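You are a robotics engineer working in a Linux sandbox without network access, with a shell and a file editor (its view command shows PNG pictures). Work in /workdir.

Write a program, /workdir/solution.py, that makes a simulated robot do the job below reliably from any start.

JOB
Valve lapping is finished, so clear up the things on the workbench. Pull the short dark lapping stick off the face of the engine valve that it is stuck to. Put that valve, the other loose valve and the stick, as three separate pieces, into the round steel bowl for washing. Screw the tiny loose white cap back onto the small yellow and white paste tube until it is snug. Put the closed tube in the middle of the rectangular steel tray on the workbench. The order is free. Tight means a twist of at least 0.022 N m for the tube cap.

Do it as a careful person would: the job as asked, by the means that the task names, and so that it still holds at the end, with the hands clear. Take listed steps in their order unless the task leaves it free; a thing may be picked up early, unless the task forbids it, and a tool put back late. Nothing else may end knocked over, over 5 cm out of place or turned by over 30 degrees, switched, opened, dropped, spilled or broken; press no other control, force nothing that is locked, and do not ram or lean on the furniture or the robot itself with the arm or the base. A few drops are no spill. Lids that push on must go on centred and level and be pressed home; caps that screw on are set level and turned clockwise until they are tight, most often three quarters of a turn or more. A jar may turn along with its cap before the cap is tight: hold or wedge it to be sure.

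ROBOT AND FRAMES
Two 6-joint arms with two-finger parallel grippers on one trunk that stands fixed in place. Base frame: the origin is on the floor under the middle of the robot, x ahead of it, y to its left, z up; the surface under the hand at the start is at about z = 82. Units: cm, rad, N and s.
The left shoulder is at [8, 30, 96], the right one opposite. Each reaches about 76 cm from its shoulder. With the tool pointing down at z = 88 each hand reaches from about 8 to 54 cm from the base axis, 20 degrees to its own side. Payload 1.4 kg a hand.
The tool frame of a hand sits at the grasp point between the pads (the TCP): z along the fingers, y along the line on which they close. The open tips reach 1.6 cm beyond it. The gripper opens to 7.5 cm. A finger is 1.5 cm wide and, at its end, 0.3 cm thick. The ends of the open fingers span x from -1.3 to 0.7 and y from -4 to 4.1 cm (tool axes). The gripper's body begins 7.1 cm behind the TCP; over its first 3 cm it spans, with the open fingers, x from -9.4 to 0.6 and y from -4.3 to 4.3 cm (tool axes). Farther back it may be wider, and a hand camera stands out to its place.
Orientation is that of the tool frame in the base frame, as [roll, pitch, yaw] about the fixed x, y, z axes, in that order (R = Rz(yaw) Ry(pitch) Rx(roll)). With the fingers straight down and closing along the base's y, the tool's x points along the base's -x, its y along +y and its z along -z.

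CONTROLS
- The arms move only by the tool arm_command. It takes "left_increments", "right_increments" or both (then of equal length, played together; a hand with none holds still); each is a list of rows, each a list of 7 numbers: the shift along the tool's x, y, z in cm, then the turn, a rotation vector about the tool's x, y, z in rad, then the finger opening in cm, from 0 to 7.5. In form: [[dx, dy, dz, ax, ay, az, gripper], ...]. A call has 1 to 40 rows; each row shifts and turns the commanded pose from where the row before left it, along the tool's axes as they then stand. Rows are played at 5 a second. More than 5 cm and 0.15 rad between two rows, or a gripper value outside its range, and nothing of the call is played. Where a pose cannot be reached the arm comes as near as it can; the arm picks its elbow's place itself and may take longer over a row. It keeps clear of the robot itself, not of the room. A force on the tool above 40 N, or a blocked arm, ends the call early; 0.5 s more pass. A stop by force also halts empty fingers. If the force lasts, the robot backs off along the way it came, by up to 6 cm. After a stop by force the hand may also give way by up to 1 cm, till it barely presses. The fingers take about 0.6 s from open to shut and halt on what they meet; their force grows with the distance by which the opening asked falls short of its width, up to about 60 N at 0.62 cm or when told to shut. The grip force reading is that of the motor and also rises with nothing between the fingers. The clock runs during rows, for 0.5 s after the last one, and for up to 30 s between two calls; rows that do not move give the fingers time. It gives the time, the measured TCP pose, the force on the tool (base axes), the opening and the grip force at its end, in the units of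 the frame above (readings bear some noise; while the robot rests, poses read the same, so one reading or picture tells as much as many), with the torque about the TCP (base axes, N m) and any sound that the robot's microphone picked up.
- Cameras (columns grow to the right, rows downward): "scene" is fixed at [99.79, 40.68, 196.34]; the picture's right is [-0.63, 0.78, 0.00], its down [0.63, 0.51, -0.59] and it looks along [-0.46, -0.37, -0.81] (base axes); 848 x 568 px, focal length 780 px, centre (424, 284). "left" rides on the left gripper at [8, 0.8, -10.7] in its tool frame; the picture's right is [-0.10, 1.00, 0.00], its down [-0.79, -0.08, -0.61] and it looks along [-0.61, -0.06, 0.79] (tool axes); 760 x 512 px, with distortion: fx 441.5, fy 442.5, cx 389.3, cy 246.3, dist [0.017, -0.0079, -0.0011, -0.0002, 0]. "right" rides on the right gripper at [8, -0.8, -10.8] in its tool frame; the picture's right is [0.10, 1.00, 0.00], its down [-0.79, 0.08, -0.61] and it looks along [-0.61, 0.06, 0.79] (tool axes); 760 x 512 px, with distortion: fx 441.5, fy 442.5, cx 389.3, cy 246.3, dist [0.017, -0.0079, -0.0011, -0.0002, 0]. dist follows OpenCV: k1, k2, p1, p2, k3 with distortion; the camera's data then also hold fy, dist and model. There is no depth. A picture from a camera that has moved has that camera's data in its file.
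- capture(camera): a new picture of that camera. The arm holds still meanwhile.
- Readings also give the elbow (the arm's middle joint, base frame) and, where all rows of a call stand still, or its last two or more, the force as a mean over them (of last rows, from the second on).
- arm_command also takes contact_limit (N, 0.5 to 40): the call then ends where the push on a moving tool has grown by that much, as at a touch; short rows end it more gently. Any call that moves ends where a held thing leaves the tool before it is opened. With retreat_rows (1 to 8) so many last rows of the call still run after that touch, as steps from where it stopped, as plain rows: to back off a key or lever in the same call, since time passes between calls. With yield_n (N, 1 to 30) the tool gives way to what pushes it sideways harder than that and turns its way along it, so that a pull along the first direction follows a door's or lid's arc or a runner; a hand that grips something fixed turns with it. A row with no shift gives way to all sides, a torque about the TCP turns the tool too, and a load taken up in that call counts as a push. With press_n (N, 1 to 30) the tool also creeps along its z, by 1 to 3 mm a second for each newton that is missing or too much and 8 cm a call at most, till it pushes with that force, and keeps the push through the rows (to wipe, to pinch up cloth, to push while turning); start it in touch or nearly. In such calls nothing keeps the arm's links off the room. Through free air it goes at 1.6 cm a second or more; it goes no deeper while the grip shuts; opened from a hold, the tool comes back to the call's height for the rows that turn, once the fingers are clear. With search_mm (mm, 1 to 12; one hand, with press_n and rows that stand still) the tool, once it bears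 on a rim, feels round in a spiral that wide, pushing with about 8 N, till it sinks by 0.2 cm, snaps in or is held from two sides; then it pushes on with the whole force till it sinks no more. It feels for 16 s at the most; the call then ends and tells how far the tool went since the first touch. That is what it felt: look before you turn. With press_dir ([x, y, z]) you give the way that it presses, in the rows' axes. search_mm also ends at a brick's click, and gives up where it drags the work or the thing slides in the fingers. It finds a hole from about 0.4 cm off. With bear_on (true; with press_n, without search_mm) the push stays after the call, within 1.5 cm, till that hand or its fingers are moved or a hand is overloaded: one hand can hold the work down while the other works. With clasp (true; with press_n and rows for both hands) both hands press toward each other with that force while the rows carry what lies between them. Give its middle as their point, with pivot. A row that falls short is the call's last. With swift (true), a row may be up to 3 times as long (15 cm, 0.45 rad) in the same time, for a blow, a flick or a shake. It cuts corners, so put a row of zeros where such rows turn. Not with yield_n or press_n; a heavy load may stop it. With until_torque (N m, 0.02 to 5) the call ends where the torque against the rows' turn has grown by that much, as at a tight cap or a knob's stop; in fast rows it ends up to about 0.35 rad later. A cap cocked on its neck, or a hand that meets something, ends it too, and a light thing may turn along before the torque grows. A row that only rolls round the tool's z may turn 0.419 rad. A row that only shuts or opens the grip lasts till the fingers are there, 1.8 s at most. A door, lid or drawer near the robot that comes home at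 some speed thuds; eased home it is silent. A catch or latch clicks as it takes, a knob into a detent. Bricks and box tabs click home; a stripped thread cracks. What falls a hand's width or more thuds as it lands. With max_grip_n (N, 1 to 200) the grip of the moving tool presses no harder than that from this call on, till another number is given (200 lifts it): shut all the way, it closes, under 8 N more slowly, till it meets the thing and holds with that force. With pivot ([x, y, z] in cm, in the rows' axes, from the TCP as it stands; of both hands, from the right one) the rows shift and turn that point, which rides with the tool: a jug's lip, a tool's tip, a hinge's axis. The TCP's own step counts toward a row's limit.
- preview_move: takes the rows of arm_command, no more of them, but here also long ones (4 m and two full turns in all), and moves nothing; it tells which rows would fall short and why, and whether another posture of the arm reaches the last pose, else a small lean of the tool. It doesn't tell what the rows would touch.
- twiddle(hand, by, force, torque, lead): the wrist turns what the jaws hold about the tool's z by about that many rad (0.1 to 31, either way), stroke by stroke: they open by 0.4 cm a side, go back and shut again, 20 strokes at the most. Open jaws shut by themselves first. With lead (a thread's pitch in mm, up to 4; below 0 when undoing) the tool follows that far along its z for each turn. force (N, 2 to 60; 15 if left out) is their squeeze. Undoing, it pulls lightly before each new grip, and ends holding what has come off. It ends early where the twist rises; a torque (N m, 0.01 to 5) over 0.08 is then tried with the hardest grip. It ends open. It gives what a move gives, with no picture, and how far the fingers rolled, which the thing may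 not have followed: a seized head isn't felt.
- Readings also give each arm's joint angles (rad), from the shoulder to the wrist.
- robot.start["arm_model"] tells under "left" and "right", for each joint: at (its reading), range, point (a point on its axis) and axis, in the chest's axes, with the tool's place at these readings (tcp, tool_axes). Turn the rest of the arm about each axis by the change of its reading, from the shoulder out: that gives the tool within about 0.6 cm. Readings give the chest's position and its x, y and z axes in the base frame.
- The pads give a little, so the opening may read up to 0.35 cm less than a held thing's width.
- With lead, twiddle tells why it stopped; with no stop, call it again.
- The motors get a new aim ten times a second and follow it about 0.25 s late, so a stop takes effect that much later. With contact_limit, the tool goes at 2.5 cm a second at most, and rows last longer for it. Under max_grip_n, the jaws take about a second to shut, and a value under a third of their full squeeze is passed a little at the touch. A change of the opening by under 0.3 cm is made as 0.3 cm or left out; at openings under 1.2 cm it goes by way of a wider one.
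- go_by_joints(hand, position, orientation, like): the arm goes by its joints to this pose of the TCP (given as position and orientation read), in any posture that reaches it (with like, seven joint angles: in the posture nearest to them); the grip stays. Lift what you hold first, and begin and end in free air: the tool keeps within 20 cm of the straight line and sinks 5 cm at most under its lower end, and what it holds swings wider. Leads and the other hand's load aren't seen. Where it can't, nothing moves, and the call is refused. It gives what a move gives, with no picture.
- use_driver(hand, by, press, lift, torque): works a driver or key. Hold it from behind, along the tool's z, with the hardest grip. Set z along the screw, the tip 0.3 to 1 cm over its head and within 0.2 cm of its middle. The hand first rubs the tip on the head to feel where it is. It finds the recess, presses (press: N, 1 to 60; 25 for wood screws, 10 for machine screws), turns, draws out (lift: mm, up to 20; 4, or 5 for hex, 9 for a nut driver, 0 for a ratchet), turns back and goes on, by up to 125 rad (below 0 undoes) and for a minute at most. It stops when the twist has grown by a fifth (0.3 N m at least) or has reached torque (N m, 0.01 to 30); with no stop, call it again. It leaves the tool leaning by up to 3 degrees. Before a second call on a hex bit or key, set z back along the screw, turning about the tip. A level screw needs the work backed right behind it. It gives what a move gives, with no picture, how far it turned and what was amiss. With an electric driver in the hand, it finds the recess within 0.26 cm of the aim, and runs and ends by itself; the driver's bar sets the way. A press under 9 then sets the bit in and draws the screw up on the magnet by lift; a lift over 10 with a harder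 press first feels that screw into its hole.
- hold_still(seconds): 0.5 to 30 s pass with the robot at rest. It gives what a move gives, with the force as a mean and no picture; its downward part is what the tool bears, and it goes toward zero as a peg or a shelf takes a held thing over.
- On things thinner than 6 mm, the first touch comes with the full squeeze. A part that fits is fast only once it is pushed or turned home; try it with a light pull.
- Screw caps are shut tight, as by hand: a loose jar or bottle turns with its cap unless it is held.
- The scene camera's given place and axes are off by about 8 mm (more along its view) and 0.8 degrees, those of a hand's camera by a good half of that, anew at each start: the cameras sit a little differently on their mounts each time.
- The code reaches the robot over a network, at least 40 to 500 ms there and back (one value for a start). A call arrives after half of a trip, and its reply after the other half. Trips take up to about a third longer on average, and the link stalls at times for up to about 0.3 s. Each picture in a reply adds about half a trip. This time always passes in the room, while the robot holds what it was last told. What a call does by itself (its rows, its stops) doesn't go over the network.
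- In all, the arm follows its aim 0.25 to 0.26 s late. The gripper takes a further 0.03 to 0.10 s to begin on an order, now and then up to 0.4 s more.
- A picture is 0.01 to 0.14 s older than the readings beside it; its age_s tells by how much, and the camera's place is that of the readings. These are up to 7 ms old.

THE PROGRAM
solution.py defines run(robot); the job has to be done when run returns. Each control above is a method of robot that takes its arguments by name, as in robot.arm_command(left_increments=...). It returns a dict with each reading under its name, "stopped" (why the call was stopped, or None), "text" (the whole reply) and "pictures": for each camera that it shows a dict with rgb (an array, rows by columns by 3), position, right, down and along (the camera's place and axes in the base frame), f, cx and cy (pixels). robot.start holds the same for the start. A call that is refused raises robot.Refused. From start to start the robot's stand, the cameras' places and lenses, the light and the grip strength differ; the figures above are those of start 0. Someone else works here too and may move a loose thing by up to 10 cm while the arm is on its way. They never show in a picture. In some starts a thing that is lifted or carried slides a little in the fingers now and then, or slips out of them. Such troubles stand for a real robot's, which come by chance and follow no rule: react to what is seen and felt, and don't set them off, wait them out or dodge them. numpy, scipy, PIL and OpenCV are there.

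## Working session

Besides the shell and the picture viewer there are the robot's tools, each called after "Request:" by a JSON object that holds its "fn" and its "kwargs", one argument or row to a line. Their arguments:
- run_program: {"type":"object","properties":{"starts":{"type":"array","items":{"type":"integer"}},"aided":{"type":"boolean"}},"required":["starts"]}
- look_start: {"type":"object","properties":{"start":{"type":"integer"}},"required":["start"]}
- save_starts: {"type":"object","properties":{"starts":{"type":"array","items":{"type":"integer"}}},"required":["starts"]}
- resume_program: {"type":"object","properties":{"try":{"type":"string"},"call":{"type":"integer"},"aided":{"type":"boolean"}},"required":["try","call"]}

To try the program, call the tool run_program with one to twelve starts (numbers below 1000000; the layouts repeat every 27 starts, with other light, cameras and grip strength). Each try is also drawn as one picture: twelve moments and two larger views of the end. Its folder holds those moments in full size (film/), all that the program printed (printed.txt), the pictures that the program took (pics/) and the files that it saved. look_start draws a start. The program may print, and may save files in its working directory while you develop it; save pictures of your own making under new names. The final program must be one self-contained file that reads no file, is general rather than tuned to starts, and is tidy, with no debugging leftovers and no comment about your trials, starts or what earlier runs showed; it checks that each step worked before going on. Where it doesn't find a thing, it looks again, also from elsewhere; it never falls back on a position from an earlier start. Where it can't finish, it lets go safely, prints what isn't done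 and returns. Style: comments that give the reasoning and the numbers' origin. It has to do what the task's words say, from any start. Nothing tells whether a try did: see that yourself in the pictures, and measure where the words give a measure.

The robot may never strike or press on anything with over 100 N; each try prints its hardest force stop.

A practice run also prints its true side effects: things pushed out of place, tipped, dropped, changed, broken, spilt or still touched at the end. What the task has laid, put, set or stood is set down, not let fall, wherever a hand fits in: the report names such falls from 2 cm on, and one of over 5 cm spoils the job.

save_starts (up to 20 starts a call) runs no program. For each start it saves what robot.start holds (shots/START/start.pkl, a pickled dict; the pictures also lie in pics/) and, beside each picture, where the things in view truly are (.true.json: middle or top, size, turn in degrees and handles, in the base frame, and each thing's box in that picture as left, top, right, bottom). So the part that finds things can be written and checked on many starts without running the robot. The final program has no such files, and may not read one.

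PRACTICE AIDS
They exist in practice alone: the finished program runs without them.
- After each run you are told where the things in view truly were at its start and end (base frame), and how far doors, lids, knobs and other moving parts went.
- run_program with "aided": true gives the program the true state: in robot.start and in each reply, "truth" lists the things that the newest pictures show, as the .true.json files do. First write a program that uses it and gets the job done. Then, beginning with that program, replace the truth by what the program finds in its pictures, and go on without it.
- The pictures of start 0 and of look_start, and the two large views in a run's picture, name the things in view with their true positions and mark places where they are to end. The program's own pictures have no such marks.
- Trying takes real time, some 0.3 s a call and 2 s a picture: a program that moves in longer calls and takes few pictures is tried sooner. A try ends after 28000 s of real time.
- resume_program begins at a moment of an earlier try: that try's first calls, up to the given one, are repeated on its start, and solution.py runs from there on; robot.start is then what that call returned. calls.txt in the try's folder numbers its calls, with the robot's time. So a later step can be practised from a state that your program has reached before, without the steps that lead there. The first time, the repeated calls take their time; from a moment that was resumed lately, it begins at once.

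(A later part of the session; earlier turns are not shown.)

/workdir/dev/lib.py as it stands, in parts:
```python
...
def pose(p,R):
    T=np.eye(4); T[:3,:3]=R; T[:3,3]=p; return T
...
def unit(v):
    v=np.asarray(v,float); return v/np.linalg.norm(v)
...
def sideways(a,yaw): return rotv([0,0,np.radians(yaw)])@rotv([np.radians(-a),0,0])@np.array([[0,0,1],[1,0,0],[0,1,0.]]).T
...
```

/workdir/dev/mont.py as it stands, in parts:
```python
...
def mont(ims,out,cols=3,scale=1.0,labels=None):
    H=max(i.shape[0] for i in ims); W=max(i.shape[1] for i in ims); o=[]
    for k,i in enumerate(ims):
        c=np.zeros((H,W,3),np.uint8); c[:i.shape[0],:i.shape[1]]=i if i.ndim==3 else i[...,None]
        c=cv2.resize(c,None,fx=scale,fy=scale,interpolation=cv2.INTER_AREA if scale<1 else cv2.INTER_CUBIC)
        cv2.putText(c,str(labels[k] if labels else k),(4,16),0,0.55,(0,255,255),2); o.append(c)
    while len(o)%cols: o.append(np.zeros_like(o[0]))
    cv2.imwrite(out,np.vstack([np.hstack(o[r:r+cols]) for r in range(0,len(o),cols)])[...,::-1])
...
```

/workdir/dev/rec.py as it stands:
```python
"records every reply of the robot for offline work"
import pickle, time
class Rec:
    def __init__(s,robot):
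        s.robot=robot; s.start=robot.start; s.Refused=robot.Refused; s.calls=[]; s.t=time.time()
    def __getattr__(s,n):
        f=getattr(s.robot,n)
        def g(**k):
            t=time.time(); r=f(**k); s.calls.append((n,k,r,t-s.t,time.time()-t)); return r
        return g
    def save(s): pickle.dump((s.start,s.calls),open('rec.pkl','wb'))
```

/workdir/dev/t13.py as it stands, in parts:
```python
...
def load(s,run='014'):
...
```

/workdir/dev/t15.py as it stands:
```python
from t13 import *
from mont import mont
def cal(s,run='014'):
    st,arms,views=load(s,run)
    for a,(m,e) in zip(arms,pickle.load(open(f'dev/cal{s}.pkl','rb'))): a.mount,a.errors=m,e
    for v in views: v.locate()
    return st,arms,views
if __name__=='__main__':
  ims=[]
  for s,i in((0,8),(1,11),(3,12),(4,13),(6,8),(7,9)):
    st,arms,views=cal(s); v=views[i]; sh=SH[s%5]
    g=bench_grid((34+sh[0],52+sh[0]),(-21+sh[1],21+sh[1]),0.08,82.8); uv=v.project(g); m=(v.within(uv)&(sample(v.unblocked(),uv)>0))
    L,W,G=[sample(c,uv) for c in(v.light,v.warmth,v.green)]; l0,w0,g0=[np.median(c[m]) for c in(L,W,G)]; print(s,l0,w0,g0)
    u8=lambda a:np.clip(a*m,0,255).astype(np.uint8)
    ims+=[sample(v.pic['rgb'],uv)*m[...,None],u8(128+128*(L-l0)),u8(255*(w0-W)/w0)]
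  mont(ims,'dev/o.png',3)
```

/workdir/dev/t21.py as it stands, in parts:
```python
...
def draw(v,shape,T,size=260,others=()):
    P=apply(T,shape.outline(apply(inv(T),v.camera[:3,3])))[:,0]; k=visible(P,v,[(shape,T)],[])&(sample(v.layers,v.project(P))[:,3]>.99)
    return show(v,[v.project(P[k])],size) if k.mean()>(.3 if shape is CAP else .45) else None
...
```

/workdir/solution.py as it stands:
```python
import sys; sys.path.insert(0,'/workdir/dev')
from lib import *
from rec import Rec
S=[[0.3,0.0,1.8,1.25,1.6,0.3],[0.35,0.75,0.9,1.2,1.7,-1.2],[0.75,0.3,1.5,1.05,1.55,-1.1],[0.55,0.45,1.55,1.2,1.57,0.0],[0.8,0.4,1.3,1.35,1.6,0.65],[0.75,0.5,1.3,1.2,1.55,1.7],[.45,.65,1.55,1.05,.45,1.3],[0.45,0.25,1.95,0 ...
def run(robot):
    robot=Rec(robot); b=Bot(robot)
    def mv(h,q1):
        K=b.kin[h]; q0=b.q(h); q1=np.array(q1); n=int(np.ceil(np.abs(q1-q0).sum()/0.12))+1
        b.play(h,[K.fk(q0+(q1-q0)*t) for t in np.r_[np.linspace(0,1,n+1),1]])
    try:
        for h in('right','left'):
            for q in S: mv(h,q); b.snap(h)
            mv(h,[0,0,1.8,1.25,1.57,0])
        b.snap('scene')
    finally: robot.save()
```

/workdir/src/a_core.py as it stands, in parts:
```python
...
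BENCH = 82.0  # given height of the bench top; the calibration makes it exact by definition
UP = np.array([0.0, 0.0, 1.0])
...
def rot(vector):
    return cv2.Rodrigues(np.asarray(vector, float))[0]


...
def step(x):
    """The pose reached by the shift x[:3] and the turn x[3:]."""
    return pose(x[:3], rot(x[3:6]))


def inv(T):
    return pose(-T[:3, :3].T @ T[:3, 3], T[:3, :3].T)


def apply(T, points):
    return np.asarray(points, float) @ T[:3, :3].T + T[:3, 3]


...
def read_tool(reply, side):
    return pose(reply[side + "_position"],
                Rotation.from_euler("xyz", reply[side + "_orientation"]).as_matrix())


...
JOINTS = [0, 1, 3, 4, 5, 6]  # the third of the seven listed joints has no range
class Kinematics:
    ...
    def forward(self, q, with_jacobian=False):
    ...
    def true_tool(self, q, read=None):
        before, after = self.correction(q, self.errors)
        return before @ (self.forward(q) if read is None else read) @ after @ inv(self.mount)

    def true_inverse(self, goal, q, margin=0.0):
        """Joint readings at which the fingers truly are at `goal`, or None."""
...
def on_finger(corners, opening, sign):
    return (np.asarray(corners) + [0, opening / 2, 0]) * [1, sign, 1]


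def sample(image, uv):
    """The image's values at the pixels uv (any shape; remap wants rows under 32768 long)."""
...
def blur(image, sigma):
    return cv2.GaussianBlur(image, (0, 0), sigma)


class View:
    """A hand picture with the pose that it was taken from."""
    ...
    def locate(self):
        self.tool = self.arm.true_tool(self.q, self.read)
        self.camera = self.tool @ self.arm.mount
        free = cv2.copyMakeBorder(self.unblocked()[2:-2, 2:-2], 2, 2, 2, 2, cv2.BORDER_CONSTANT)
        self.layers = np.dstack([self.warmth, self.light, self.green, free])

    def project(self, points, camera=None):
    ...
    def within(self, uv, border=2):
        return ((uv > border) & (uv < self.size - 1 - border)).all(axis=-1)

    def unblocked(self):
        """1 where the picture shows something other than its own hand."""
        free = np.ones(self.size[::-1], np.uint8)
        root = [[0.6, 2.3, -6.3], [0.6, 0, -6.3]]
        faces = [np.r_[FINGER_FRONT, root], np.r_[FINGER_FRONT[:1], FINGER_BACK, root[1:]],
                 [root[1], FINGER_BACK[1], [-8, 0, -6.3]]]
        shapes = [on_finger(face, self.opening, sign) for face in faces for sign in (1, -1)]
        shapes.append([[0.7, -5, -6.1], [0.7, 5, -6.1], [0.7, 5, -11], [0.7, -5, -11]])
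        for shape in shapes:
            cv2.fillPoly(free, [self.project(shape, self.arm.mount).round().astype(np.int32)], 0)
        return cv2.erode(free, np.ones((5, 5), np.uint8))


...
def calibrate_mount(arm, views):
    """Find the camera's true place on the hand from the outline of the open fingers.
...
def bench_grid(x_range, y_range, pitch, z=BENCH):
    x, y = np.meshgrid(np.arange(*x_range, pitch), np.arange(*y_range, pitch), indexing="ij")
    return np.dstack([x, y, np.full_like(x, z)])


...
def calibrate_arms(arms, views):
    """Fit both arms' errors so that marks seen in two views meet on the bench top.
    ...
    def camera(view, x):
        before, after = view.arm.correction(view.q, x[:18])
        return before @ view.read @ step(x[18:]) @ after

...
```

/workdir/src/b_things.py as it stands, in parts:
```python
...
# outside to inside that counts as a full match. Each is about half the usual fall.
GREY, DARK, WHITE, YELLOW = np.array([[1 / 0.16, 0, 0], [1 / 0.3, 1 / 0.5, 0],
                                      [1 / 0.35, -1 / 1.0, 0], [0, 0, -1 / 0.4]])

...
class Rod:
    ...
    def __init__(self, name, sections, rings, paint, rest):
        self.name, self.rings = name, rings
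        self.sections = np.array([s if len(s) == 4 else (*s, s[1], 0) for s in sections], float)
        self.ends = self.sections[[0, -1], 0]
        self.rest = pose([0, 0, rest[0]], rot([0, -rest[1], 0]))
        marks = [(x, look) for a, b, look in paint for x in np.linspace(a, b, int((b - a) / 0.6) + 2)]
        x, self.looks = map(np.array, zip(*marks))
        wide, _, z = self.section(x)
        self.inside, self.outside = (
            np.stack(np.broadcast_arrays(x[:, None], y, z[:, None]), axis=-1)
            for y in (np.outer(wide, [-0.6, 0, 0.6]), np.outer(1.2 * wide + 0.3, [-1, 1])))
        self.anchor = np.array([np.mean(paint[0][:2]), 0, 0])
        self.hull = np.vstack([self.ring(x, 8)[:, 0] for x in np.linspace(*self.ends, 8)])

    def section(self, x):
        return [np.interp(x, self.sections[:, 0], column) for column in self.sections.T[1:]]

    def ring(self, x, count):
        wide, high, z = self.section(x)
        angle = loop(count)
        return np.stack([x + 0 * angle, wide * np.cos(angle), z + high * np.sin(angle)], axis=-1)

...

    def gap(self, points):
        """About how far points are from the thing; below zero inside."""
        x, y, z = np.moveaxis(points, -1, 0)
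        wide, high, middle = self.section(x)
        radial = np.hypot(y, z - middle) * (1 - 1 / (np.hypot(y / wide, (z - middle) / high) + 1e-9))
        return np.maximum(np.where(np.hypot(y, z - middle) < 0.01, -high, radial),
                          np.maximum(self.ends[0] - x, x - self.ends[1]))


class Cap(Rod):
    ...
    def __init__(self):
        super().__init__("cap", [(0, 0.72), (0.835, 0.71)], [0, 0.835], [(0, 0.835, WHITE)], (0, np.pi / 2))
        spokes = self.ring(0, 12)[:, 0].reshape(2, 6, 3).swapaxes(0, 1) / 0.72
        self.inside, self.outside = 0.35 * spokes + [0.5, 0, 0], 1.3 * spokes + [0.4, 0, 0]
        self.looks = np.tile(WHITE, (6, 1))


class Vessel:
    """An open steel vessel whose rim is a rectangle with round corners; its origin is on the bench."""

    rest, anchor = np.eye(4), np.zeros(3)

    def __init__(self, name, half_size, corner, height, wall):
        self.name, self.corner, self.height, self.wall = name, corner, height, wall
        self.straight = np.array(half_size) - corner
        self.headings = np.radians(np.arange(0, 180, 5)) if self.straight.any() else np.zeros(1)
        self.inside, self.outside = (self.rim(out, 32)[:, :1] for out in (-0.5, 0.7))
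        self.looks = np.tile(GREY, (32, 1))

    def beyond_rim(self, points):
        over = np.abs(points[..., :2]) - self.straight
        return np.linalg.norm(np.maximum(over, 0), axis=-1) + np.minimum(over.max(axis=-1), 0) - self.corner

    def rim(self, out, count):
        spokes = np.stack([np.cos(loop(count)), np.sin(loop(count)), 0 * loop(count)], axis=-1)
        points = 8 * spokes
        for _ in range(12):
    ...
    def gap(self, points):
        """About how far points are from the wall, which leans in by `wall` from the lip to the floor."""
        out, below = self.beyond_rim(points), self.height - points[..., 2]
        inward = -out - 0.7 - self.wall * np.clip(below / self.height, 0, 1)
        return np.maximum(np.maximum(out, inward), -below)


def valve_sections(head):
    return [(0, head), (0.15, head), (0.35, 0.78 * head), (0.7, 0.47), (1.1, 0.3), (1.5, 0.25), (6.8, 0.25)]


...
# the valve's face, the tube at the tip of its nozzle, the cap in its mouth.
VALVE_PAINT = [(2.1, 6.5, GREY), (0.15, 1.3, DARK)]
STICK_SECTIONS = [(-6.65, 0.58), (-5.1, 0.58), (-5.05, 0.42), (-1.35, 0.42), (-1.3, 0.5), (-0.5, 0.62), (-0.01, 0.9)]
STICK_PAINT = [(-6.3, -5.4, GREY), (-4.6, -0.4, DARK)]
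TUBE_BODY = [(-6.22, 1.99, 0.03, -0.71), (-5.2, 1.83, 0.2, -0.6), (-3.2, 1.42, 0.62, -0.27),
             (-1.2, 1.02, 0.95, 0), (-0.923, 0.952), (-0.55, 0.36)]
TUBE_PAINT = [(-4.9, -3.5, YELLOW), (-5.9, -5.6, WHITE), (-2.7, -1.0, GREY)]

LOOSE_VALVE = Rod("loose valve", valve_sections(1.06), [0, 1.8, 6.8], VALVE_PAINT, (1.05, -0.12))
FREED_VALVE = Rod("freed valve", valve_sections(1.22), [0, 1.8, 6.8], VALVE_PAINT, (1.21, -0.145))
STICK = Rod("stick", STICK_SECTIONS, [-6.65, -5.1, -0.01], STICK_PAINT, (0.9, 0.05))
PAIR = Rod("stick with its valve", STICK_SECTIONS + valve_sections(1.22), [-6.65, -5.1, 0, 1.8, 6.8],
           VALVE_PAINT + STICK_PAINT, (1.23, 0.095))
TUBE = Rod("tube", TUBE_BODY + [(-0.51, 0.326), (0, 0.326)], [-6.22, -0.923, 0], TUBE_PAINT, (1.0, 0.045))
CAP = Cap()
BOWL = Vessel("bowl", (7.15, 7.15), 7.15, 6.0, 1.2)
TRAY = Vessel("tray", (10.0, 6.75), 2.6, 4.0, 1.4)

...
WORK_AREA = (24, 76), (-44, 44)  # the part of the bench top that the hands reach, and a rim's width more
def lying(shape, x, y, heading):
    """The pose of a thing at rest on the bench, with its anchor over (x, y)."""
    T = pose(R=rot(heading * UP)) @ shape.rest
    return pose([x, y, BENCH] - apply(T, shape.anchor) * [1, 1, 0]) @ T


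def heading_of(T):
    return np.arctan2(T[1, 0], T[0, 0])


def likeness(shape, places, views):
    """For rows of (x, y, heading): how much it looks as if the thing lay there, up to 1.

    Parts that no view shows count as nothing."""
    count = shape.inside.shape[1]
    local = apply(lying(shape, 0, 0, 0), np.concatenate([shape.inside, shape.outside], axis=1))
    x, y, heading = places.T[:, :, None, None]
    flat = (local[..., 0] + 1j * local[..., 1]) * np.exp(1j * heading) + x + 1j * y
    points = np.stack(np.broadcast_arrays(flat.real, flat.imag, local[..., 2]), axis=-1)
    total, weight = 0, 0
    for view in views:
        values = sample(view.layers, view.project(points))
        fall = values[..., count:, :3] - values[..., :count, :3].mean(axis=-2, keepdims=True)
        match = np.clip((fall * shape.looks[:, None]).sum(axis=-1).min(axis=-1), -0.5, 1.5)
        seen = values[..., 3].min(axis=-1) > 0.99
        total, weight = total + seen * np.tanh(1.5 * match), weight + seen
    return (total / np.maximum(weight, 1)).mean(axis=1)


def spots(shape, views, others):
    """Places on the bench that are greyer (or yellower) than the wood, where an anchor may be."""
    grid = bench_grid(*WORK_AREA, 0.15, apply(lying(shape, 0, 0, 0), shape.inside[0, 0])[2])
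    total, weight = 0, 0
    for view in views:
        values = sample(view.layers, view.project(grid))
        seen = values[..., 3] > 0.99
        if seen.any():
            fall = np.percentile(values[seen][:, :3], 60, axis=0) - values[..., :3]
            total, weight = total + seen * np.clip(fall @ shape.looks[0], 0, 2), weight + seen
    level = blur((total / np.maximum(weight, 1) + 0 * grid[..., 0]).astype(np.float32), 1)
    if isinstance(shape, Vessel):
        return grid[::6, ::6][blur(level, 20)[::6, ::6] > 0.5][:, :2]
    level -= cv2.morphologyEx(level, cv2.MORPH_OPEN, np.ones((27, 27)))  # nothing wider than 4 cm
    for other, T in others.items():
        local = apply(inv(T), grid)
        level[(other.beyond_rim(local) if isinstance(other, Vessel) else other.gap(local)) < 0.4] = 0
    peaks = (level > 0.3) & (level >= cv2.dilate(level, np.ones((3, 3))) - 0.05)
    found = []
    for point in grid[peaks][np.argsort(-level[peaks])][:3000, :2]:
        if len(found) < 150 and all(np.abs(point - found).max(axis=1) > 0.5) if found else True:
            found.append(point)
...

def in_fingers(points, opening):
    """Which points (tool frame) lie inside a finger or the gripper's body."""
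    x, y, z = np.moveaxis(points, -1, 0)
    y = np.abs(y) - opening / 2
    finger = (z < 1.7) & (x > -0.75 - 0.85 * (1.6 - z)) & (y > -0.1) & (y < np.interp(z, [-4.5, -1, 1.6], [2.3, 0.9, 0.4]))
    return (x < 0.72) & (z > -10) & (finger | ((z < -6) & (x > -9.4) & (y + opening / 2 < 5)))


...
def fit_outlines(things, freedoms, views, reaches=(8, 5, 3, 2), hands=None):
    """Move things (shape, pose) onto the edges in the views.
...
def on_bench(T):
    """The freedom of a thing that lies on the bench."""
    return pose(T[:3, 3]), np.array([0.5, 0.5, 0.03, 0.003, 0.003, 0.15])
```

```bash
cd /workdir; python3 - <<'E'
p='/workdir/src/b_things.py'; s=open(p).read()
a=s.index("def likeness("); b=s.index("def in_fingers(")
s=s[:a]+'''def likeness(shape, places, views):
    """For rows of (x, y, heading): how much it looks as if the thing lay there, up to 1.

    A part that no view shows counts as a miss, with a quarter of its weight."""
    count = shape.inside.shape[1]
    local = apply(lying(shape, 0, 0, 0), np.concatenate([shape.inside, shape.outside], axis=1))
    x, y, heading = places.T[:, :, None, None]
    flat = (local[..., 0] + 1j * local[..., 1]) * np.exp(1j * heading) + x + 1j * y
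    points = np.stack(np.broadcast_arrays(flat.real, flat.imag, local[..., 2]), axis=-1)
    total, seen = np.zeros((2, len(places), len(local)))
    for view in views:
        near = view.within(view.project(points[:, 0, 0]), -120)
        values = sample(view.layers, view.project(points[near]))
        level = np.einsum("pmkc,mc->pmk", values[..., :3], shape.looks)
        inside = (level[..., :count].mean(axis=-1) + level[..., :count].min(axis=-1)) / 2
        weight = (values[..., 3].min(axis=-1) > 0.99) * view.sharpness(points[near, :, 0])
        total[near] += weight * np.tanh(1.3 * np.maximum(level[..., count:].min(axis=-1) - inside, -0.5))
        seen[near] += weight
    return total / (seen + 1e-9) @ shape.weights / (np.where(seen > 0, 1, 0.25) @ shape.weights)


def spots(shape, views, others):
    """Places on the bench that are greyer (or yellower) than the wood, where the anchor may be."""
    grid = bench_grid(*WORK_AREA, 0.15, apply(lying(shape, 0, 0, 0), shape.inside[0, 0])[2])
    total, seen = np.zeros((2, *grid.shape[:2]), np.float32)
    for view in views:
        values = sample(view.layers, view.project(grid))
        weight = (values[..., 3] > 0.99) * view.sharpness(grid)
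        if weight.any():
            fall = np.percentile(values[weight > 0][:, :3], 60, axis=0) - values[..., :3]
            total += weight * np.clip(fall @ shape.looks[0], 0, 1.5)
            seen += weight
    level = blur(total / (seen + 1e-9), 1)
    if isinstance(shape, Vessel):
        return grid[::7, ::7][blur(level, 20)[::7, ::7] > 0.5][:, :2]
    level -= cv2.morphologyEx(level, cv2.MORPH_OPEN, np.ones((27, 27)))  # nothing over 4 cm wide
    for other, T in others.items():
        local = apply(inv(T), grid)
        level[(other.beyond_rim(local) if isinstance(other, Vessel) else other.gap(local)) < 0.5] = 0
    peaks = (level > 0.3) & (level >= cv2.dilate(level, np.ones((5, 5))) - 0.03)
    ranked = grid[peaks][np.argsort(-level[peaks]), :2]
    _, first = np.unique(np.round(ranked / 0.6), axis=0, return_index=True)
    return ranked[np.sort(first)[:400]]


def search(shape, views, others):
    """The likeliest resting pose of a thing in the views, and how well it fits, up to 1."""
    places = []
    for spot in spots(shape, views, others):
        tries = np.c_[np.tile(spot, (len(shape.headings), 1)), shape.headings]
        places.append(tries)
    if not places:
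        return None, 0.0
    places = np.array(places)
    scores = np.concatenate([likeness(shape, part.reshape(-1, 3), views)
                             for part in np.array_split(places, len(places) // 30 + 1)]).reshape(len(places), -1)
    places = places[np.arange(len(places)), scores.argmax(axis=1)][np.argsort(-scores.max(axis=1))[:24]]
    moves = np.array(list(itertools.product((0, -1, 1), repeat=3))) * [1, 1, 0.15 * (len(shape.headings) > 1)]
    for size in (0.6, 0.6, 0.4, 0.3, 0.2, 0.1):
        tries = places[:, None] + size * moves
        scores = likeness(shape, tries.reshape(-1, 3), views).reshape(len(places), -1)
        places = tries[np.arange(len(places)), scores.argmax(axis=1)]
    ranked, found = places[np.argsort(-scores.max(axis=1))], []
    while len(ranked) and len(found) < 3:
        found.append(confirm(shape, lying(shape, *ranked[0]), views))
        ranked = ranked[np.linalg.norm((ranked - ranked[0]) * [1, 1, 2], axis=1) > 1.5]
    return max(found, key=lambda item: item[1])


def confirm(shape, T, views):
    """A resting pose near T made exact, and how well colours and edges bear it out, up to 1."""
    def worth(view):
        points = apply(T, shape.inside[:, 0])
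        return (sample(view.layers, view.project(points))[:, 3] * view.sharpness(points)).mean()

    views = sorted(views, key=worth, reverse=True)[:3]
    (T,), (on_edges,) = fit_outlines([(shape, T)], [on_bench(T)], views)
    place = [*apply(T, shape.anchor)[:2], heading_of(T)]
    return lying(shape, *place), (likeness(shape, np.array([place]), views)[0] + on_edges) / 2


'''+s[b:]
s=s.replace("""GREY, DARK, WHITE, YELLOW = np.array([[1 / 0.16, 0, 0], [1 / 0.3, 1 / 0.5, 0],
                                      [1 / 0.35, -1 / 1.0, 0], [0, 0, -1 / 0.4]])""","""GREY, DARK, WHITE, YELLOW = np.array([[6.0, 0, 0], [4.0, 1.8, 0], [3.5, -0.8, 0], [0, 0, -2.5]])""")
s=s.replace("""        marks = [(x, look) for a, b, look in paint for x in np.linspace(a, b, int((b - a) / 0.6) + 2)]
        x, self.looks = map(np.array, zip(*marks))
        wide, _, z = self.section(x)
""","""        counts = [int((b - a) / 0.7) + 2 for a, b, _ in paint]
        x = np.concatenate([np.linspace(a, b, n) for (a, b, _), n in zip(paint, counts)])
        self.looks = np.repeat([look for _, _, look in paint], counts, axis=0)
        self.weights = np.repeat(np.power(counts, -0.5), counts)
        wide, _, z = self.section(x)
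""")
s=s.replace("""        self.anchor = np.array([np.mean(paint[0][:2]), 0, 0])
""","""        tip = np.argmax(np.abs(x[:counts[0]]))  # and the anchor's part must end where it should
        self.outside[tip, 0] = [x[tip] + np.sign(x[tip]) * 0.9, 0, z[tip]] if paint[0][2] is GREY else self.outside[tip, 0]
        self.anchor = np.array([np.mean(paint[0][:2]), 0, 0])
""")
s=s.replace("self.looks = np.tile(WHITE, (6, 1))","self.looks, self.weights = np.tile(WHITE, (6, 1)), np.ones(6)").replace("self.looks = np.tile(GREY, (32, 1))","self.looks, self.weights = np.tile(GREY, (32, 1)), np.ones(32)")
s=s.replace("return [(0, head), (0.15, head), (0.35, 0.78 * head), (0.7, 0.47), (1.1, 0.3), (1.5, 0.25), (6.8, 0.25)]","return [(0, head), (0.14, head), (0.34, 0.76 * head), (0.7, 0.4), (1.1, 0.27), (1.5, 0.24), (6.8, 0.24)]")
s=s.replace("(0.15, 1.3, DARK)]","(0.1, 0.5, DARK)]").replace("[(-6.65, 0.58), (-5.1, 0.58), (-5.05, 0.42), (-1.35, 0.42), (-1.3, 0.5), (-0.5, 0.62), (-0.01, 0.9)]","[(-6.68, 0.58), (-5.15, 0.58), (-5.1, 0.4), (-1.35, 0.4), (-1.3, 0.46), (-0.5, 0.66), (-0.01, 0.95)]")
s=s.replace("[-6.65, -5.1, -0.01]","[-6.68, -5.15, -0.01]").replace("[-6.65, -5.1, 0,","[-6.68, -5.15, 0,").replace("valve_sections(1.22)","valve_sections(1.24)").replace("valve_sections(1.06)","valve_sections(1.05)").replace("(1.23, 0.095)","(1.2, 0.1)")
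s=s.replace("""(-5.2, 1.83, 0.2, -0.6), (-3.2, 1.42, 0.62, -0.27),
             (-1.2, 1.02, 0.95, 0), (-0.923""","""(-5.2, 1.83, 0.22, -0.58), (-3.2, 1.5, 0.55, -0.31),
             (-2.0, 1.28, 0.8, -0.13), (-1.1, 1.07, 0.98, 0), (-0.923""").replace("(-5.9, -5.6, WHITE), (-2.7, -1.0, GREY)]","(-6.0, -5.7, WHITE), (-2.8, -1.4, WHITE)]").replace("(1.0, 0.045)","(1.04, 0.05)")
s=s.replace('(7.15, 7.15), 7.15, 6.0, 1.2','(7.15, 7.15), 7.15, 5.85, 1.2').replace("2.6, 4.0, 1.4","2.6, 3.9, 1.4")
open(p,'w').write(s)
p='/workdir/src/a_core.py'; s=open(p).read()
s=s.replace('''    def unblocked(self):''','''    def sharpness(self, points):
        """How much this view's word on the points is worth: more from near and from above."""
        way = self.camera[:3, 3] - points
        return np.maximum(way[..., 2], 0) ** 2 / (way ** 2).sum(axis=-1) ** 2 * 400

    def unblocked(self):''')
open(p,'w').write(s)
E
cat > dev/t20.py <<'E'
from t21 import *
ims=[]
for s in range(8):
    st,arms,views=cal(s); views=[v for i,v in enumerate(views) if i%8 in(0,1,2,4,5,7)]; known={}; out=[]; t=time.time()
    for sh in(BOWL,TRAY,TUBE,PAIR,LOOSE_VALVE,CAP,STICK):
        T,sc=search(sh,views,known)
        if T is not None:
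            if sh is not STICK: known[sh]=T
            T2,sc2=search(sh,views,{**known,sh:T}) if sh in(TUBE,PAIR,LOOSE_VALVE,CAP) else (T,sc*(sh is STICK))
            out.append('%s %.1f %.1f %.0f s%.2f/%.2f'%(sh.name[:5],*(T[:2,3]-SH[s%5]),np.degrees(heading_of(T)),sc,sc2))
            if sc2>.5:
                d=[draw(v,sh,T2,190) for v in sorted(views,key=lambda v:np.linalg.norm(v.camera[:3,3]-T2[:3,3]))]; ims+=[i for i in d if i is not None][:1]
    print(s,' | '.join(out),'t%.0f'%(time.time()-t),flush=True)
mont(ims,'dev/o.png',8)
E
python3 dev/t20.py
```

```text
0 bowl 57.5 19.6 1 s0.84/0.00 | tray 56.9 -20.6 92 s0.91/0.00 | tube 40.0 -18.3 -98 s0.93/0.49 | stick 43.8 7.7 -23 s0.77/0.77 | loose 42.5 12.9 90 s0.81/0.37 | cap 40.0 0.9 -126 s0.88/0.55 | stick 38.0 -42.5 -85 s0.44/0.44 t35
1 bowl 56.4 19.8 -2 s0.83/0.00 | tray 55.4 -20.0 92 s0.81/0.00 | tube 38.7 -17.8 -98 s0.89/0.32 | stick 41.1 8.7 -21 s0.44/0.65 | loose 41.2 13.4 91 s0.71/0.63 | cap 38.6 1.6 -174 s0.88/0.67 | stick 42.4 8.3 -26 s0.60/0.60 t34
2 bowl 57.3 18.6 1 s0.91/0.00 | tray 55.8 -21.4 91 s0.92/0.00 | tube 39.2 -18.6 -100 s0.90/0.42 | stick 43.4 7.4 -24 s0.72/0.29 | loose 42.2 12.4 89 s0.82/0.43 | cap 39.6 0.5 171 s0.88/0.53 | stick 36.0 -44.3 -95 s0.47/0.47 t35
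3 bowl 58.6 17.9 -2 s0.93/0.00 | tray 56.4 -22.0 90 s0.94/0.00 | tube 39.9 -19.1 -100 s0.90/0.33 | stick 44.4 6.9 -25 s0.62/0.50 | loose 43.3 11.9 88 s0.79/0.42 | cap 40.4 -0.1 137 s0.90/0.60 | stick 36.7 -42.9 -90 s0.41/0.41 t35
4 bowl 59.4 16.4 1 s0.88/0.00 | tray 56.3 -23.5 89 s0.91/0.00 | tube 39.8 -20.2 -102 s0.89/0.33 | stick 45.1 5.9 -25 s0.55/0.55 | loose 44.0 10.7 87 s0.79/0.36 | cap 40.9 -1.0 173 s0.92/0.56 | stick 44.6 10.8 -88 s0.39/0.39 t36
5 bowl 57.7 18.5 2 s0.86/0.00 | tray 56.2 -21.6 91 s0.91/0.00 | tube 39.5 -18.9 -99 s0.93/0.37 | stick 43.9 7.0 -23 s0.67/0.42 | loose 42.6 12.2 89 s0.84/0.56 | cap 40.0 0.3 132 s0.93/0.52 | stick 37.3 -42.2 -79 s0.40/0.40 t36
6 bowl 58.4 18.0 1 s0.91/0.00 | tray 56.4 -22.0 90 s0.89/0.00 | tube 39.8 -19.2 -100 s0.90/0.00 | stick 44.5 6.8 -25 s0.61/0.30 | loose 43.2 11.9 88 s0.79/0.43 | cap 40.4 0.1 163 s0.90/0.52 | stick 41.0 7.8 166 s0.44/0.44 t35
7 bowl 58.9 16.9 2 s0.89/0.00 | tray 56.2 -23.0 89 s0.92/0.00 | tube 39.7 -19.7 -101 s0.93/0.43 | stick 44.7 6.2 -27 s0.69/0.48 | loose 43.6 11.1 87 s0.81/0.48 | cap 40.7 -0.7 158 s0.95/0.56 | stick 36.6 -43.1 -79 s0.33/0.33 t38
```

View /workdir/dev/o.png

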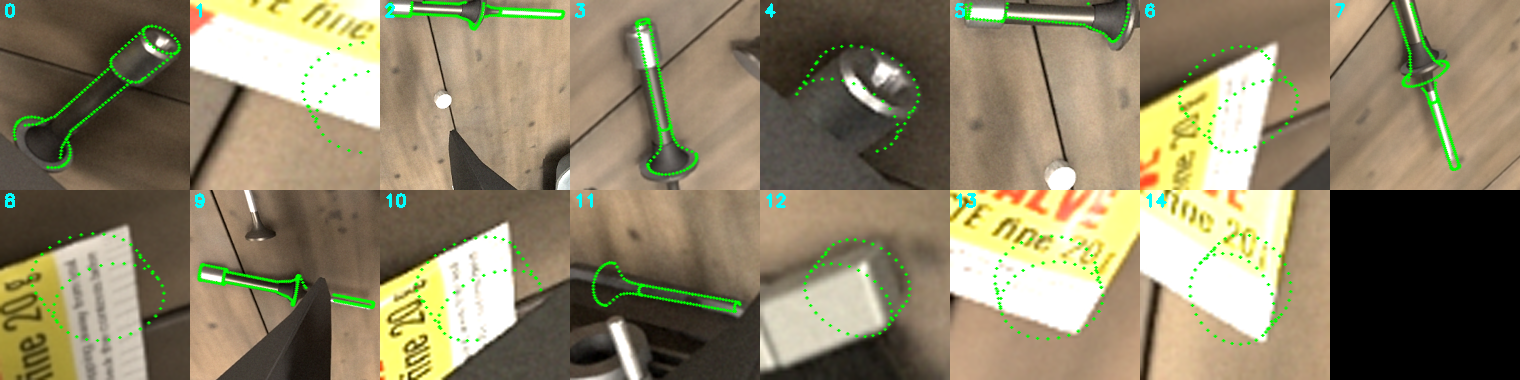

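```bash
cd /workdir
df -h /workdir | tail -1; du -sh runs; ls runs/014_start0 runs/014_start0/pics | head -40; head -5 runs/014_start0/calls.txt | cut -c1-200; cat > dev/t23.py <<'E'
from t15 import *
st,arms,views=cal(5); a=arms[0]; print(a.low,a.high,a.points,sep='\n')
for e in np.arange(-.2,1.2,.2): print(round(e,1),np.linalg.norm(a.forward(np.array([0,.5,e,0,1.57,0]))[:3,3]-a.points[1]).round(1),end='; ')
print(); print(a.forward(np.array([0,0,1.8,1.25,1.57,0])))
st,c=pickle.load(open('runs/014_start5/rec.pkl','rb')); print(c[0][2]['text']); print([k for k in c[0][2]])
E
python3 dev/t23.py
```

```text
/dev/vda        252G  2.4G   79G   3% /
664M	runs
runs/014_start0:
calls.txt
film
film.png
pics
printed.txt
rec.pkl
solution.py

runs/014_start0/pics:
000_left.json
000_left.png
000_right.json
000_right.png
000_scene.json
000_scene.png
002_right.json
002_right.png
005_right.json
005_right.png
007_right.json
007_right.png
010_right.json
010_right.png
012_right.json
012_right.png
015_right.json
015_right.png
018_right.json
018_right.png
021_right.json
021_right.png
025_left.json
025_left.png
028_left.json
028_left.png
030_left.json
030_left.png
033_left.json
033_left.png
1 3.6 s arm_command
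2 3.8 s capture
3 10.6 s arm_command
4 10.7 s capture
5 14.9 s arm_command
[-2.58 -1.54  0.03 -1.54  0.03 -2.06]
[3.02 2.06 3.05 1.54 3.11 2.06]
[[  6.01  29.98  91.9 ]
 [  8.01  29.99  95.99]
 [ 19.92  30.05 119.55]
 [ 44.12  30.18 112.45]
 [ 48.08  30.2  105.06]
 [ 44.14  30.17 101.52]]
-0.2 74.5; 0.0 74.9; 0.2 74.7; 0.4 73.8; 0.6 72.2; 0.8 70.0; 1.0 67.1; 
[[-1.    0.    0.09 31.05]
 [ 0.    1.   -0.   29.97]
 [-0.09 -0.   -1.   98.34]
 [ 0.    0.    0.    1.  ]]
time: 3.6
left_position: [39.75, 30.18, 88.43]
left_orientation: [-3.138, 0.002, -3.14]
left_wrist_force: [-0.6, 0.7, 0.2]
left_ft_torque: [-0.06, 0.0, -0.01]
left_width: 7.49
left_grasp_force: 0.0
left_joint angles: [-0.005, 0.468, 0.0, 1.628, 1.044, 1.567, -0.003]
left_elbow: [19.9, 30.09, 119.6]
right_position: [30.19, -21.64, 98.27]
right_orientation: [3.133, 0.095, -3.14]
right_wrist_force: [3.6, -0.5, 1.9]
right_ft_torque: [0.07, -0.03, 0.03]
right_width: 7.49
right_grasp_force: 0.0
right_joint angles: [0.297, 0.012, 0.0, 1.791, 1.246, 1.59, 0.291]
right_elbow: [8.21, -29.3, 122.4]
right joints allow a turn about the tool's z of: [1.745, -2.443]
chest position: [0.01, -0.02, 95.99]
chest axes: [[1.0, 0.0, 0.0], [0.0, 1.0, 0.0], [0.0, 0.0, 1.0]]
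['stopped', 'text', 'time', 'left_position', 'left_orientation', 'left_wrist_force', 'left_ft_torque', 'left_width', 'left_grasp_force', 'left_joint angles', 'left_elbow', 'right_position', 'right_orientation', 'right_wrist_force', 'right_ft_torque', 'right_width', 'right_grasp_force', 'right_joint angles', 'right_elbow', "right joints allow a turn about the tool's z of", 'chest position', 'chest axes', 'truth', 'pictures']
```

```bash
cd /workdir; python3 - <<'E'
p='/workdir/src/b_things.py'; s=open(p).read()
s=s.replace('''    def gap(self, points):
        """About how far points are from the thing; below zero inside."""''','''    def beyond_rim(self, points):
        """About how far points are from the thing as seen from above, when it lies."""
        x = points[..., 0]
        return np.maximum(np.abs(points[..., 1]) - self.section(x)[0], np.maximum(self.ends[0] - x, x - self.ends[1]))

    def gap(self, points):
        """About how far points are from the thing; below zero inside."""''')
s=s.replace('''        local = apply(inv(T), grid)
        level[(other.beyond_rim(local) if isinstance(other, Vessel) else other.gap(local)) < 0.5] = 0
''','''        level[other.beyond_rim(apply(inv(T), grid)) < 0.6] = 0
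''')
s=s.replace('''        self.looks, self.weights = np.tile(WHITE, (6, 1)), np.ones(6)
''','''        self.looks, self.weights = np.tile(WHITE, (6, 1)), np.ones(6)

    def beyond_rim(self, points):
        return np.linalg.norm(points - [0.4, 0, 0], axis=-1) - 0.75
''')
a=s.index("def search("); b=s.index("def confirm(")
s=s[:a]+'''def place_of(shape, T):
    return np.r_[apply(T, shape.anchor)[:2], heading_of(T) * (len(shape.headings) > 1)]


def search(shape, views, others, guess=None):
    """The likeliest resting pose of a thing in the views, and how well it fits, up to 1."""
    found = spots(shape, views, others)
    places = np.dstack(np.broadcast_arrays(found[:, :1], found[:, 1:], shape.headings))
    best = [] if guess is None else [(np.inf, place_of(shape, guess))]
    for start in range(0, len(places), 30):
        part = places[start:start + 30]
        scores = likeness(shape, part.reshape(-1, 3), views).reshape(len(part), -1)
        best += zip(scores.max(axis=1), part[np.arange(len(part)), scores.argmax(axis=1)])
    if not best:
        return None, 0.0
    places = np.array([place for _, place in sorted(best, key=lambda item: -item[0])[:20]])
    ahead, aside, turn = np.array(list(itertools.product((0, -1, 1, -3, 3), (0, -1, 1), (0, -1, 1)))).T
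    for size in (0.5, 0.4, 0.3, 0.2, 0.1):
        shift = size * (ahead + 1j * aside) * np.exp(1j * places[:, 2:])
        tries = places[:, None] + np.dstack([shift.real, shift.imag, 0 * shift.real + 0.12 * size * turn * (len(shape.headings) > 1)])
        scores = likeness(shape, tries.reshape(-1, 3), views).reshape(len(places), -1)
        places = tries[np.arange(len(places)), scores.argmax(axis=1)]
    ranked, found = places[np.argsort(-scores.max(axis=1))], []
    while len(ranked) and len(found) < 3:
        found.append(confirm(shape, lying(shape, *ranked[0]), views))
        ranked = ranked[np.linalg.norm((ranked - ranked[0]) * [1, 1, 2], axis=1) > 0.8]
    return max(found, key=lambda item: item[1])


'''+s[b:]
s=s.replace("    place = [*apply(T, shape.anchor)[:2], heading_of(T)]\n    return lying(shape, *place), (likeness(shape, np.array([place]), views)[0] + on_edges) / 2","    place = place_of(shape, T)\n    return lying(shape, *place), (likeness(shape, place[None], views)[0] + on_edges) / 2")
s=s.replace("(1.2, 0.1)","(1.22, 0.096)")
s=s.replace("""        self.hull = np.vstack([self.ring(x, 8)[:, 0] for x in np.linspace(*self.ends, 8)])
""","""        self.middle = np.array([self.ends.mean(), 0, self.section(self.ends.mean())[2]])
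        self.hull = np.vstack([self.ring(x, 12)[:, 0] for x in self.sections[:, 0]])
""")
s=s.replace("rest, anchor = np.eye(4), np.zeros(3)","rest, anchor, middle = np.eye(4), np.zeros(3), np.zeros(3)")
open(p,'w').write(s)
E
cat > src/c_motion.py <<'E'
from b_things import *  # BUILD: drop


# ---------------------------------------------------------------- moving the arms

class Setback(Exception):
    """A step went wrong in a way that another try may mend."""


class Link:
    """The robot and its latest readings."""

    def __init__(self, robot):
        self.robot, self.reply = robot, robot.start

    def command(self, **arguments):
        try:
            self.reply = self.robot.arm_command(**arguments)
        except self.robot.Refused as refusal:
            raise Setback(f"a move was refused ({refusal})") from refusal
        return self.reply


def downward(yaw, tilt=0.0, lean=0.0):
    """The fingers pointing down; at yaw 0 they close along y and a tilt points them ahead."""
    return rot(yaw * UP) @ rot([0, -tilt, 0]) @ rot([lean, 0, 0]) @ np.diag([-1.0, 1.0, -1.0])


def raised(T, height):
    return pose(height * UP) @ T


def between(A, B, share):
    return pose(A[:3, 3] + share * (B - A)[:3, 3], rot(share * turn_of(B @ inv(A))) @ A[:3, :3])


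def distance(A, B):
    """How far two tool poses are apart; a turn counts by what it does 8 cm from the pads."""
    return np.hypot(np.linalg.norm((A - B)[:3, 3]), 8 * np.linalg.norm(turn_of(A @ inv(B))))


def hand_hull(opening):
    """Points on the outside of a hand: fingers as measured, body as given, camera as a ball."""
    z = np.linspace(1.6, -6.2, 9)
    front = np.c_[0.65 + 0 * z, np.interp(z, [-4.5, -1.3, 1.6], [2.2, 0.85, 0.32]), z]
    back = np.c_[-0.7 - 0.83 * (1.6 - z), 0.32 + 0 * z, z]
    finger = np.r_[front, back, (front + back) / 2, front * [1, 0, 1]]
    body = list(itertools.product(np.linspace(-9.4, 0.7, 8), np.linspace(-4.4, 4.4, 7), [-7.0]))
    rail = list(itertools.product(np.linspace(-9.4, 0.7, 8), (-5.5, 5.5), [-10.0]))
    ball = [9, 0, -12] + 3.2 * unit(np.array([p for p in itertools.product((-1, 0, 1), repeat=3) if any(p)]))
    return np.r_[on_finger(finger, opening, 1), on_finger(finger, opening, -1), body, rail, ball]


def room(points, things):
    """The least distance from a cloud of points (last axis but one) to any of the things."""
    gaps = [shape.gap(apply(inv(T), points)).min(axis=-1) for shape, T in things.items()]
    return np.min(gaps + [np.full(points.shape[:-2], 99.0)], axis=0)


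class Arm(Kinematics):
    """One arm, moved by where its fingers truly are."""

    PARKED = np.array([0, 0, 1.8, 1.25, 1.57, 0])
    MARGIN = np.array([0.1, 0.1, 0.35, 0.06, 0.25, 0.08])  # from the joints' stops and from a straight arm

    def __init__(self, link, side):
        super().__init__(link.robot.start, side)
        self.link, self.opening = link, 7.5
        self.load, self.grip = None, None  # what it holds, and that thing's pose in the tool frame

    @property
    def q(self):
        return np.array(self.link.reply[self.side + "_joint angles"])[JOINTS]

    @property
    def tool(self):
        return self.true_tool(self.q, read_tool(self.link.reply, self.side))

    @property
    def width(self):
        return self.link.reply[self.side + "_width"]

    def hull(self, opening=None):
        points = hand_hull(self.width if opening is None else opening)
        return points if self.load is None else np.r_[points, apply(self.grip, self.load.hull)]

    def reach(self, goal):
        """The joint readings for a tool pose, if it is reached with a margin."""
        way = goal[:3, 3] - self.points[0]
        seed = np.array([-self.mirror * np.arctan2(way[1], way[0]), 0.6, 1.5, 1.1, 1.57, 0])
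        q = self.true_inverse(goal, seed, -0.15)
        return q if q is not None and (np.minimum(q - self.low, self.high - q) > self.MARGIN).all() else None

    def above(self, goal, height):
        """A reachable pose over a goal, tipped outward if the wrist or the arm's length needs it."""
        across = unit(np.cross(goal[:3, 3] - self.points[0], UP))
        for tilt in (0, 0.12, 0.25, 0.4):
            over = pose(goal[:3, 3] + height * UP, rot(tilt * across) @ goal[:3, :3])
            if self.reach(over) is not None:
                return over
        return None

    def view(self):
        picture = self.link.robot.capture(camera=self.side)["pictures"][self.side]
        return View(picture, self, self.q, self.width)

    def play(self, path, **options):
        """Go through a list of joint readings. The rows are steps from the commanded pose,
        so whatever the command already has in hand against sag and friction stays."""
        reads = [self.forward(q) for q in path]
        steps = [inv(A) @ B for A, B in zip(reads, reads[1:])]
        rows = [[*map(float, T[:3, 3]), *map(float, turn_of(T)), self.opening] for T in steps]
        for start in range(0, len(rows), 40):
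            reply = self.link.command(**{self.side + "_increments": rows[start:start + 40]}, **options)
            if reply["stopped"]:
                raise Setback(f"the {self.side} arm stopped ({reply['stopped']})")

    def follow(self, poses, **options):
        """Go through a list of true tool poses, the first of which stands for the present one."""
        path = [self.q]
        for goal in poses:
            path.append(self.true_inverse(goal, path[-1], -0.15))
            if path[-1] is None:
                raise Setback(f"the {self.side} arm cannot follow a path")
        self.play(path[1:], **options)

    def line(self, goal, pace=1.5):
        now = self.tool
        count = int(max(distance(now, goal) / pace, np.linalg.norm(turn_of(goal @ inv(now))) / 0.1)) + 1
        self.follow([between(now, goal, share) for share in np.linspace(0, 1, count + 1)])

    def settle(self, goal, tolerance=0.12, pace=1.5):
        """Go straight to a pose and work off what the soft joints leave over."""
        self.line(goal, pace)
        spent = 0
        for _ in range(8):
            miss = distance(self.tool, goal)
            if miss < tolerance or spent > 2.5:  # more than sag and friction explain: it bears on something
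                break
            spent += miss
            self.line(goal)
        return distance(self.tool, goal)

    def swing(self, q, things):
        """Go by the joints, with the shoulder raised on the way as far as the things call for."""
        start, hull = self.q, self.hull()
        shares = np.linspace(0, 1, 41)[:, None]
        for hump in np.arange(0, 0.45, 0.05):
            path = start + (q - start) * shares
            path[:, 1] -= hump * np.minimum(1, 5 * np.minimum(shares, 1 - shares))[:, 0]
            points = np.array([apply(self.true_tool(p), hull) for p in path])
            free = np.minimum(room(points, things), points[..., 2].min(axis=1) - BENCH)
            if (free > np.minimum(2.5, np.minimum(free[0] + 8 * shares, free[-1] + 8 * (1 - shares)))[:, 0] - 0.3).all():
                break
        reads = [self.forward(p) for p in path]
        effort = np.cumsum([0] + [max(np.linalg.norm((A - B)[:3, 3]) / 3, np.linalg.norm(turn_of(A @ inv(B))) / 0.1)
                                  for A, B in zip(reads, reads[1:])]) + 1e-9 * np.arange(41)
        even = np.linspace(0, 1, int(1.3 * effort[-1]) + 3)
        eased = (even - 0.1 * np.sin(2 * np.pi * even) / 1.1) * effort[-1]
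        self.play(np.array([np.interp(eased, effort, joint) for joint in path.T]).T)

    def travel(self, goal, things):
        q = self.reach(goal)
        if q is None:
            raise Setback(f"a pose is out of the {self.side} arm's reach")
        self.swing(q, things)

    def fingers(self, opening, **options):
        self.opening = float(opening)
        self.play([self.q] * 3, **options)
E
cat > src/d_job.py <<'E'
from c_motion import *  # BUILD: drop


# ---------------------------------------------------------------- the job

# How each thing is taken: where along its axis, the opening to come down with, the squeeze
# in N and the width that the shut fingers then read.
GRIPS = {LOOSE_VALVE: (2.4, 2.4, 40, 0.4), FREED_VALVE: (2.4, 2.4, 40, 0.4), STICK: (-3.1, 2.6, 40, 0.7),
         PAIR: (-3.1, 2.6, 40, 0.7), TUBE: (-1.8, 4.6, 20, 2.7), CAP: (0.42, 3.2, 10, 1.41)}
FOR_BOWL = (LOOSE_VALVE, FREED_VALVE, STICK, PAIR)
SEEN = 0.55  # a thing that is there fits by 0.6 to 0.95, other things by less

# Joint readings that turn each joint both ways and show both cameras the middle of the bench.
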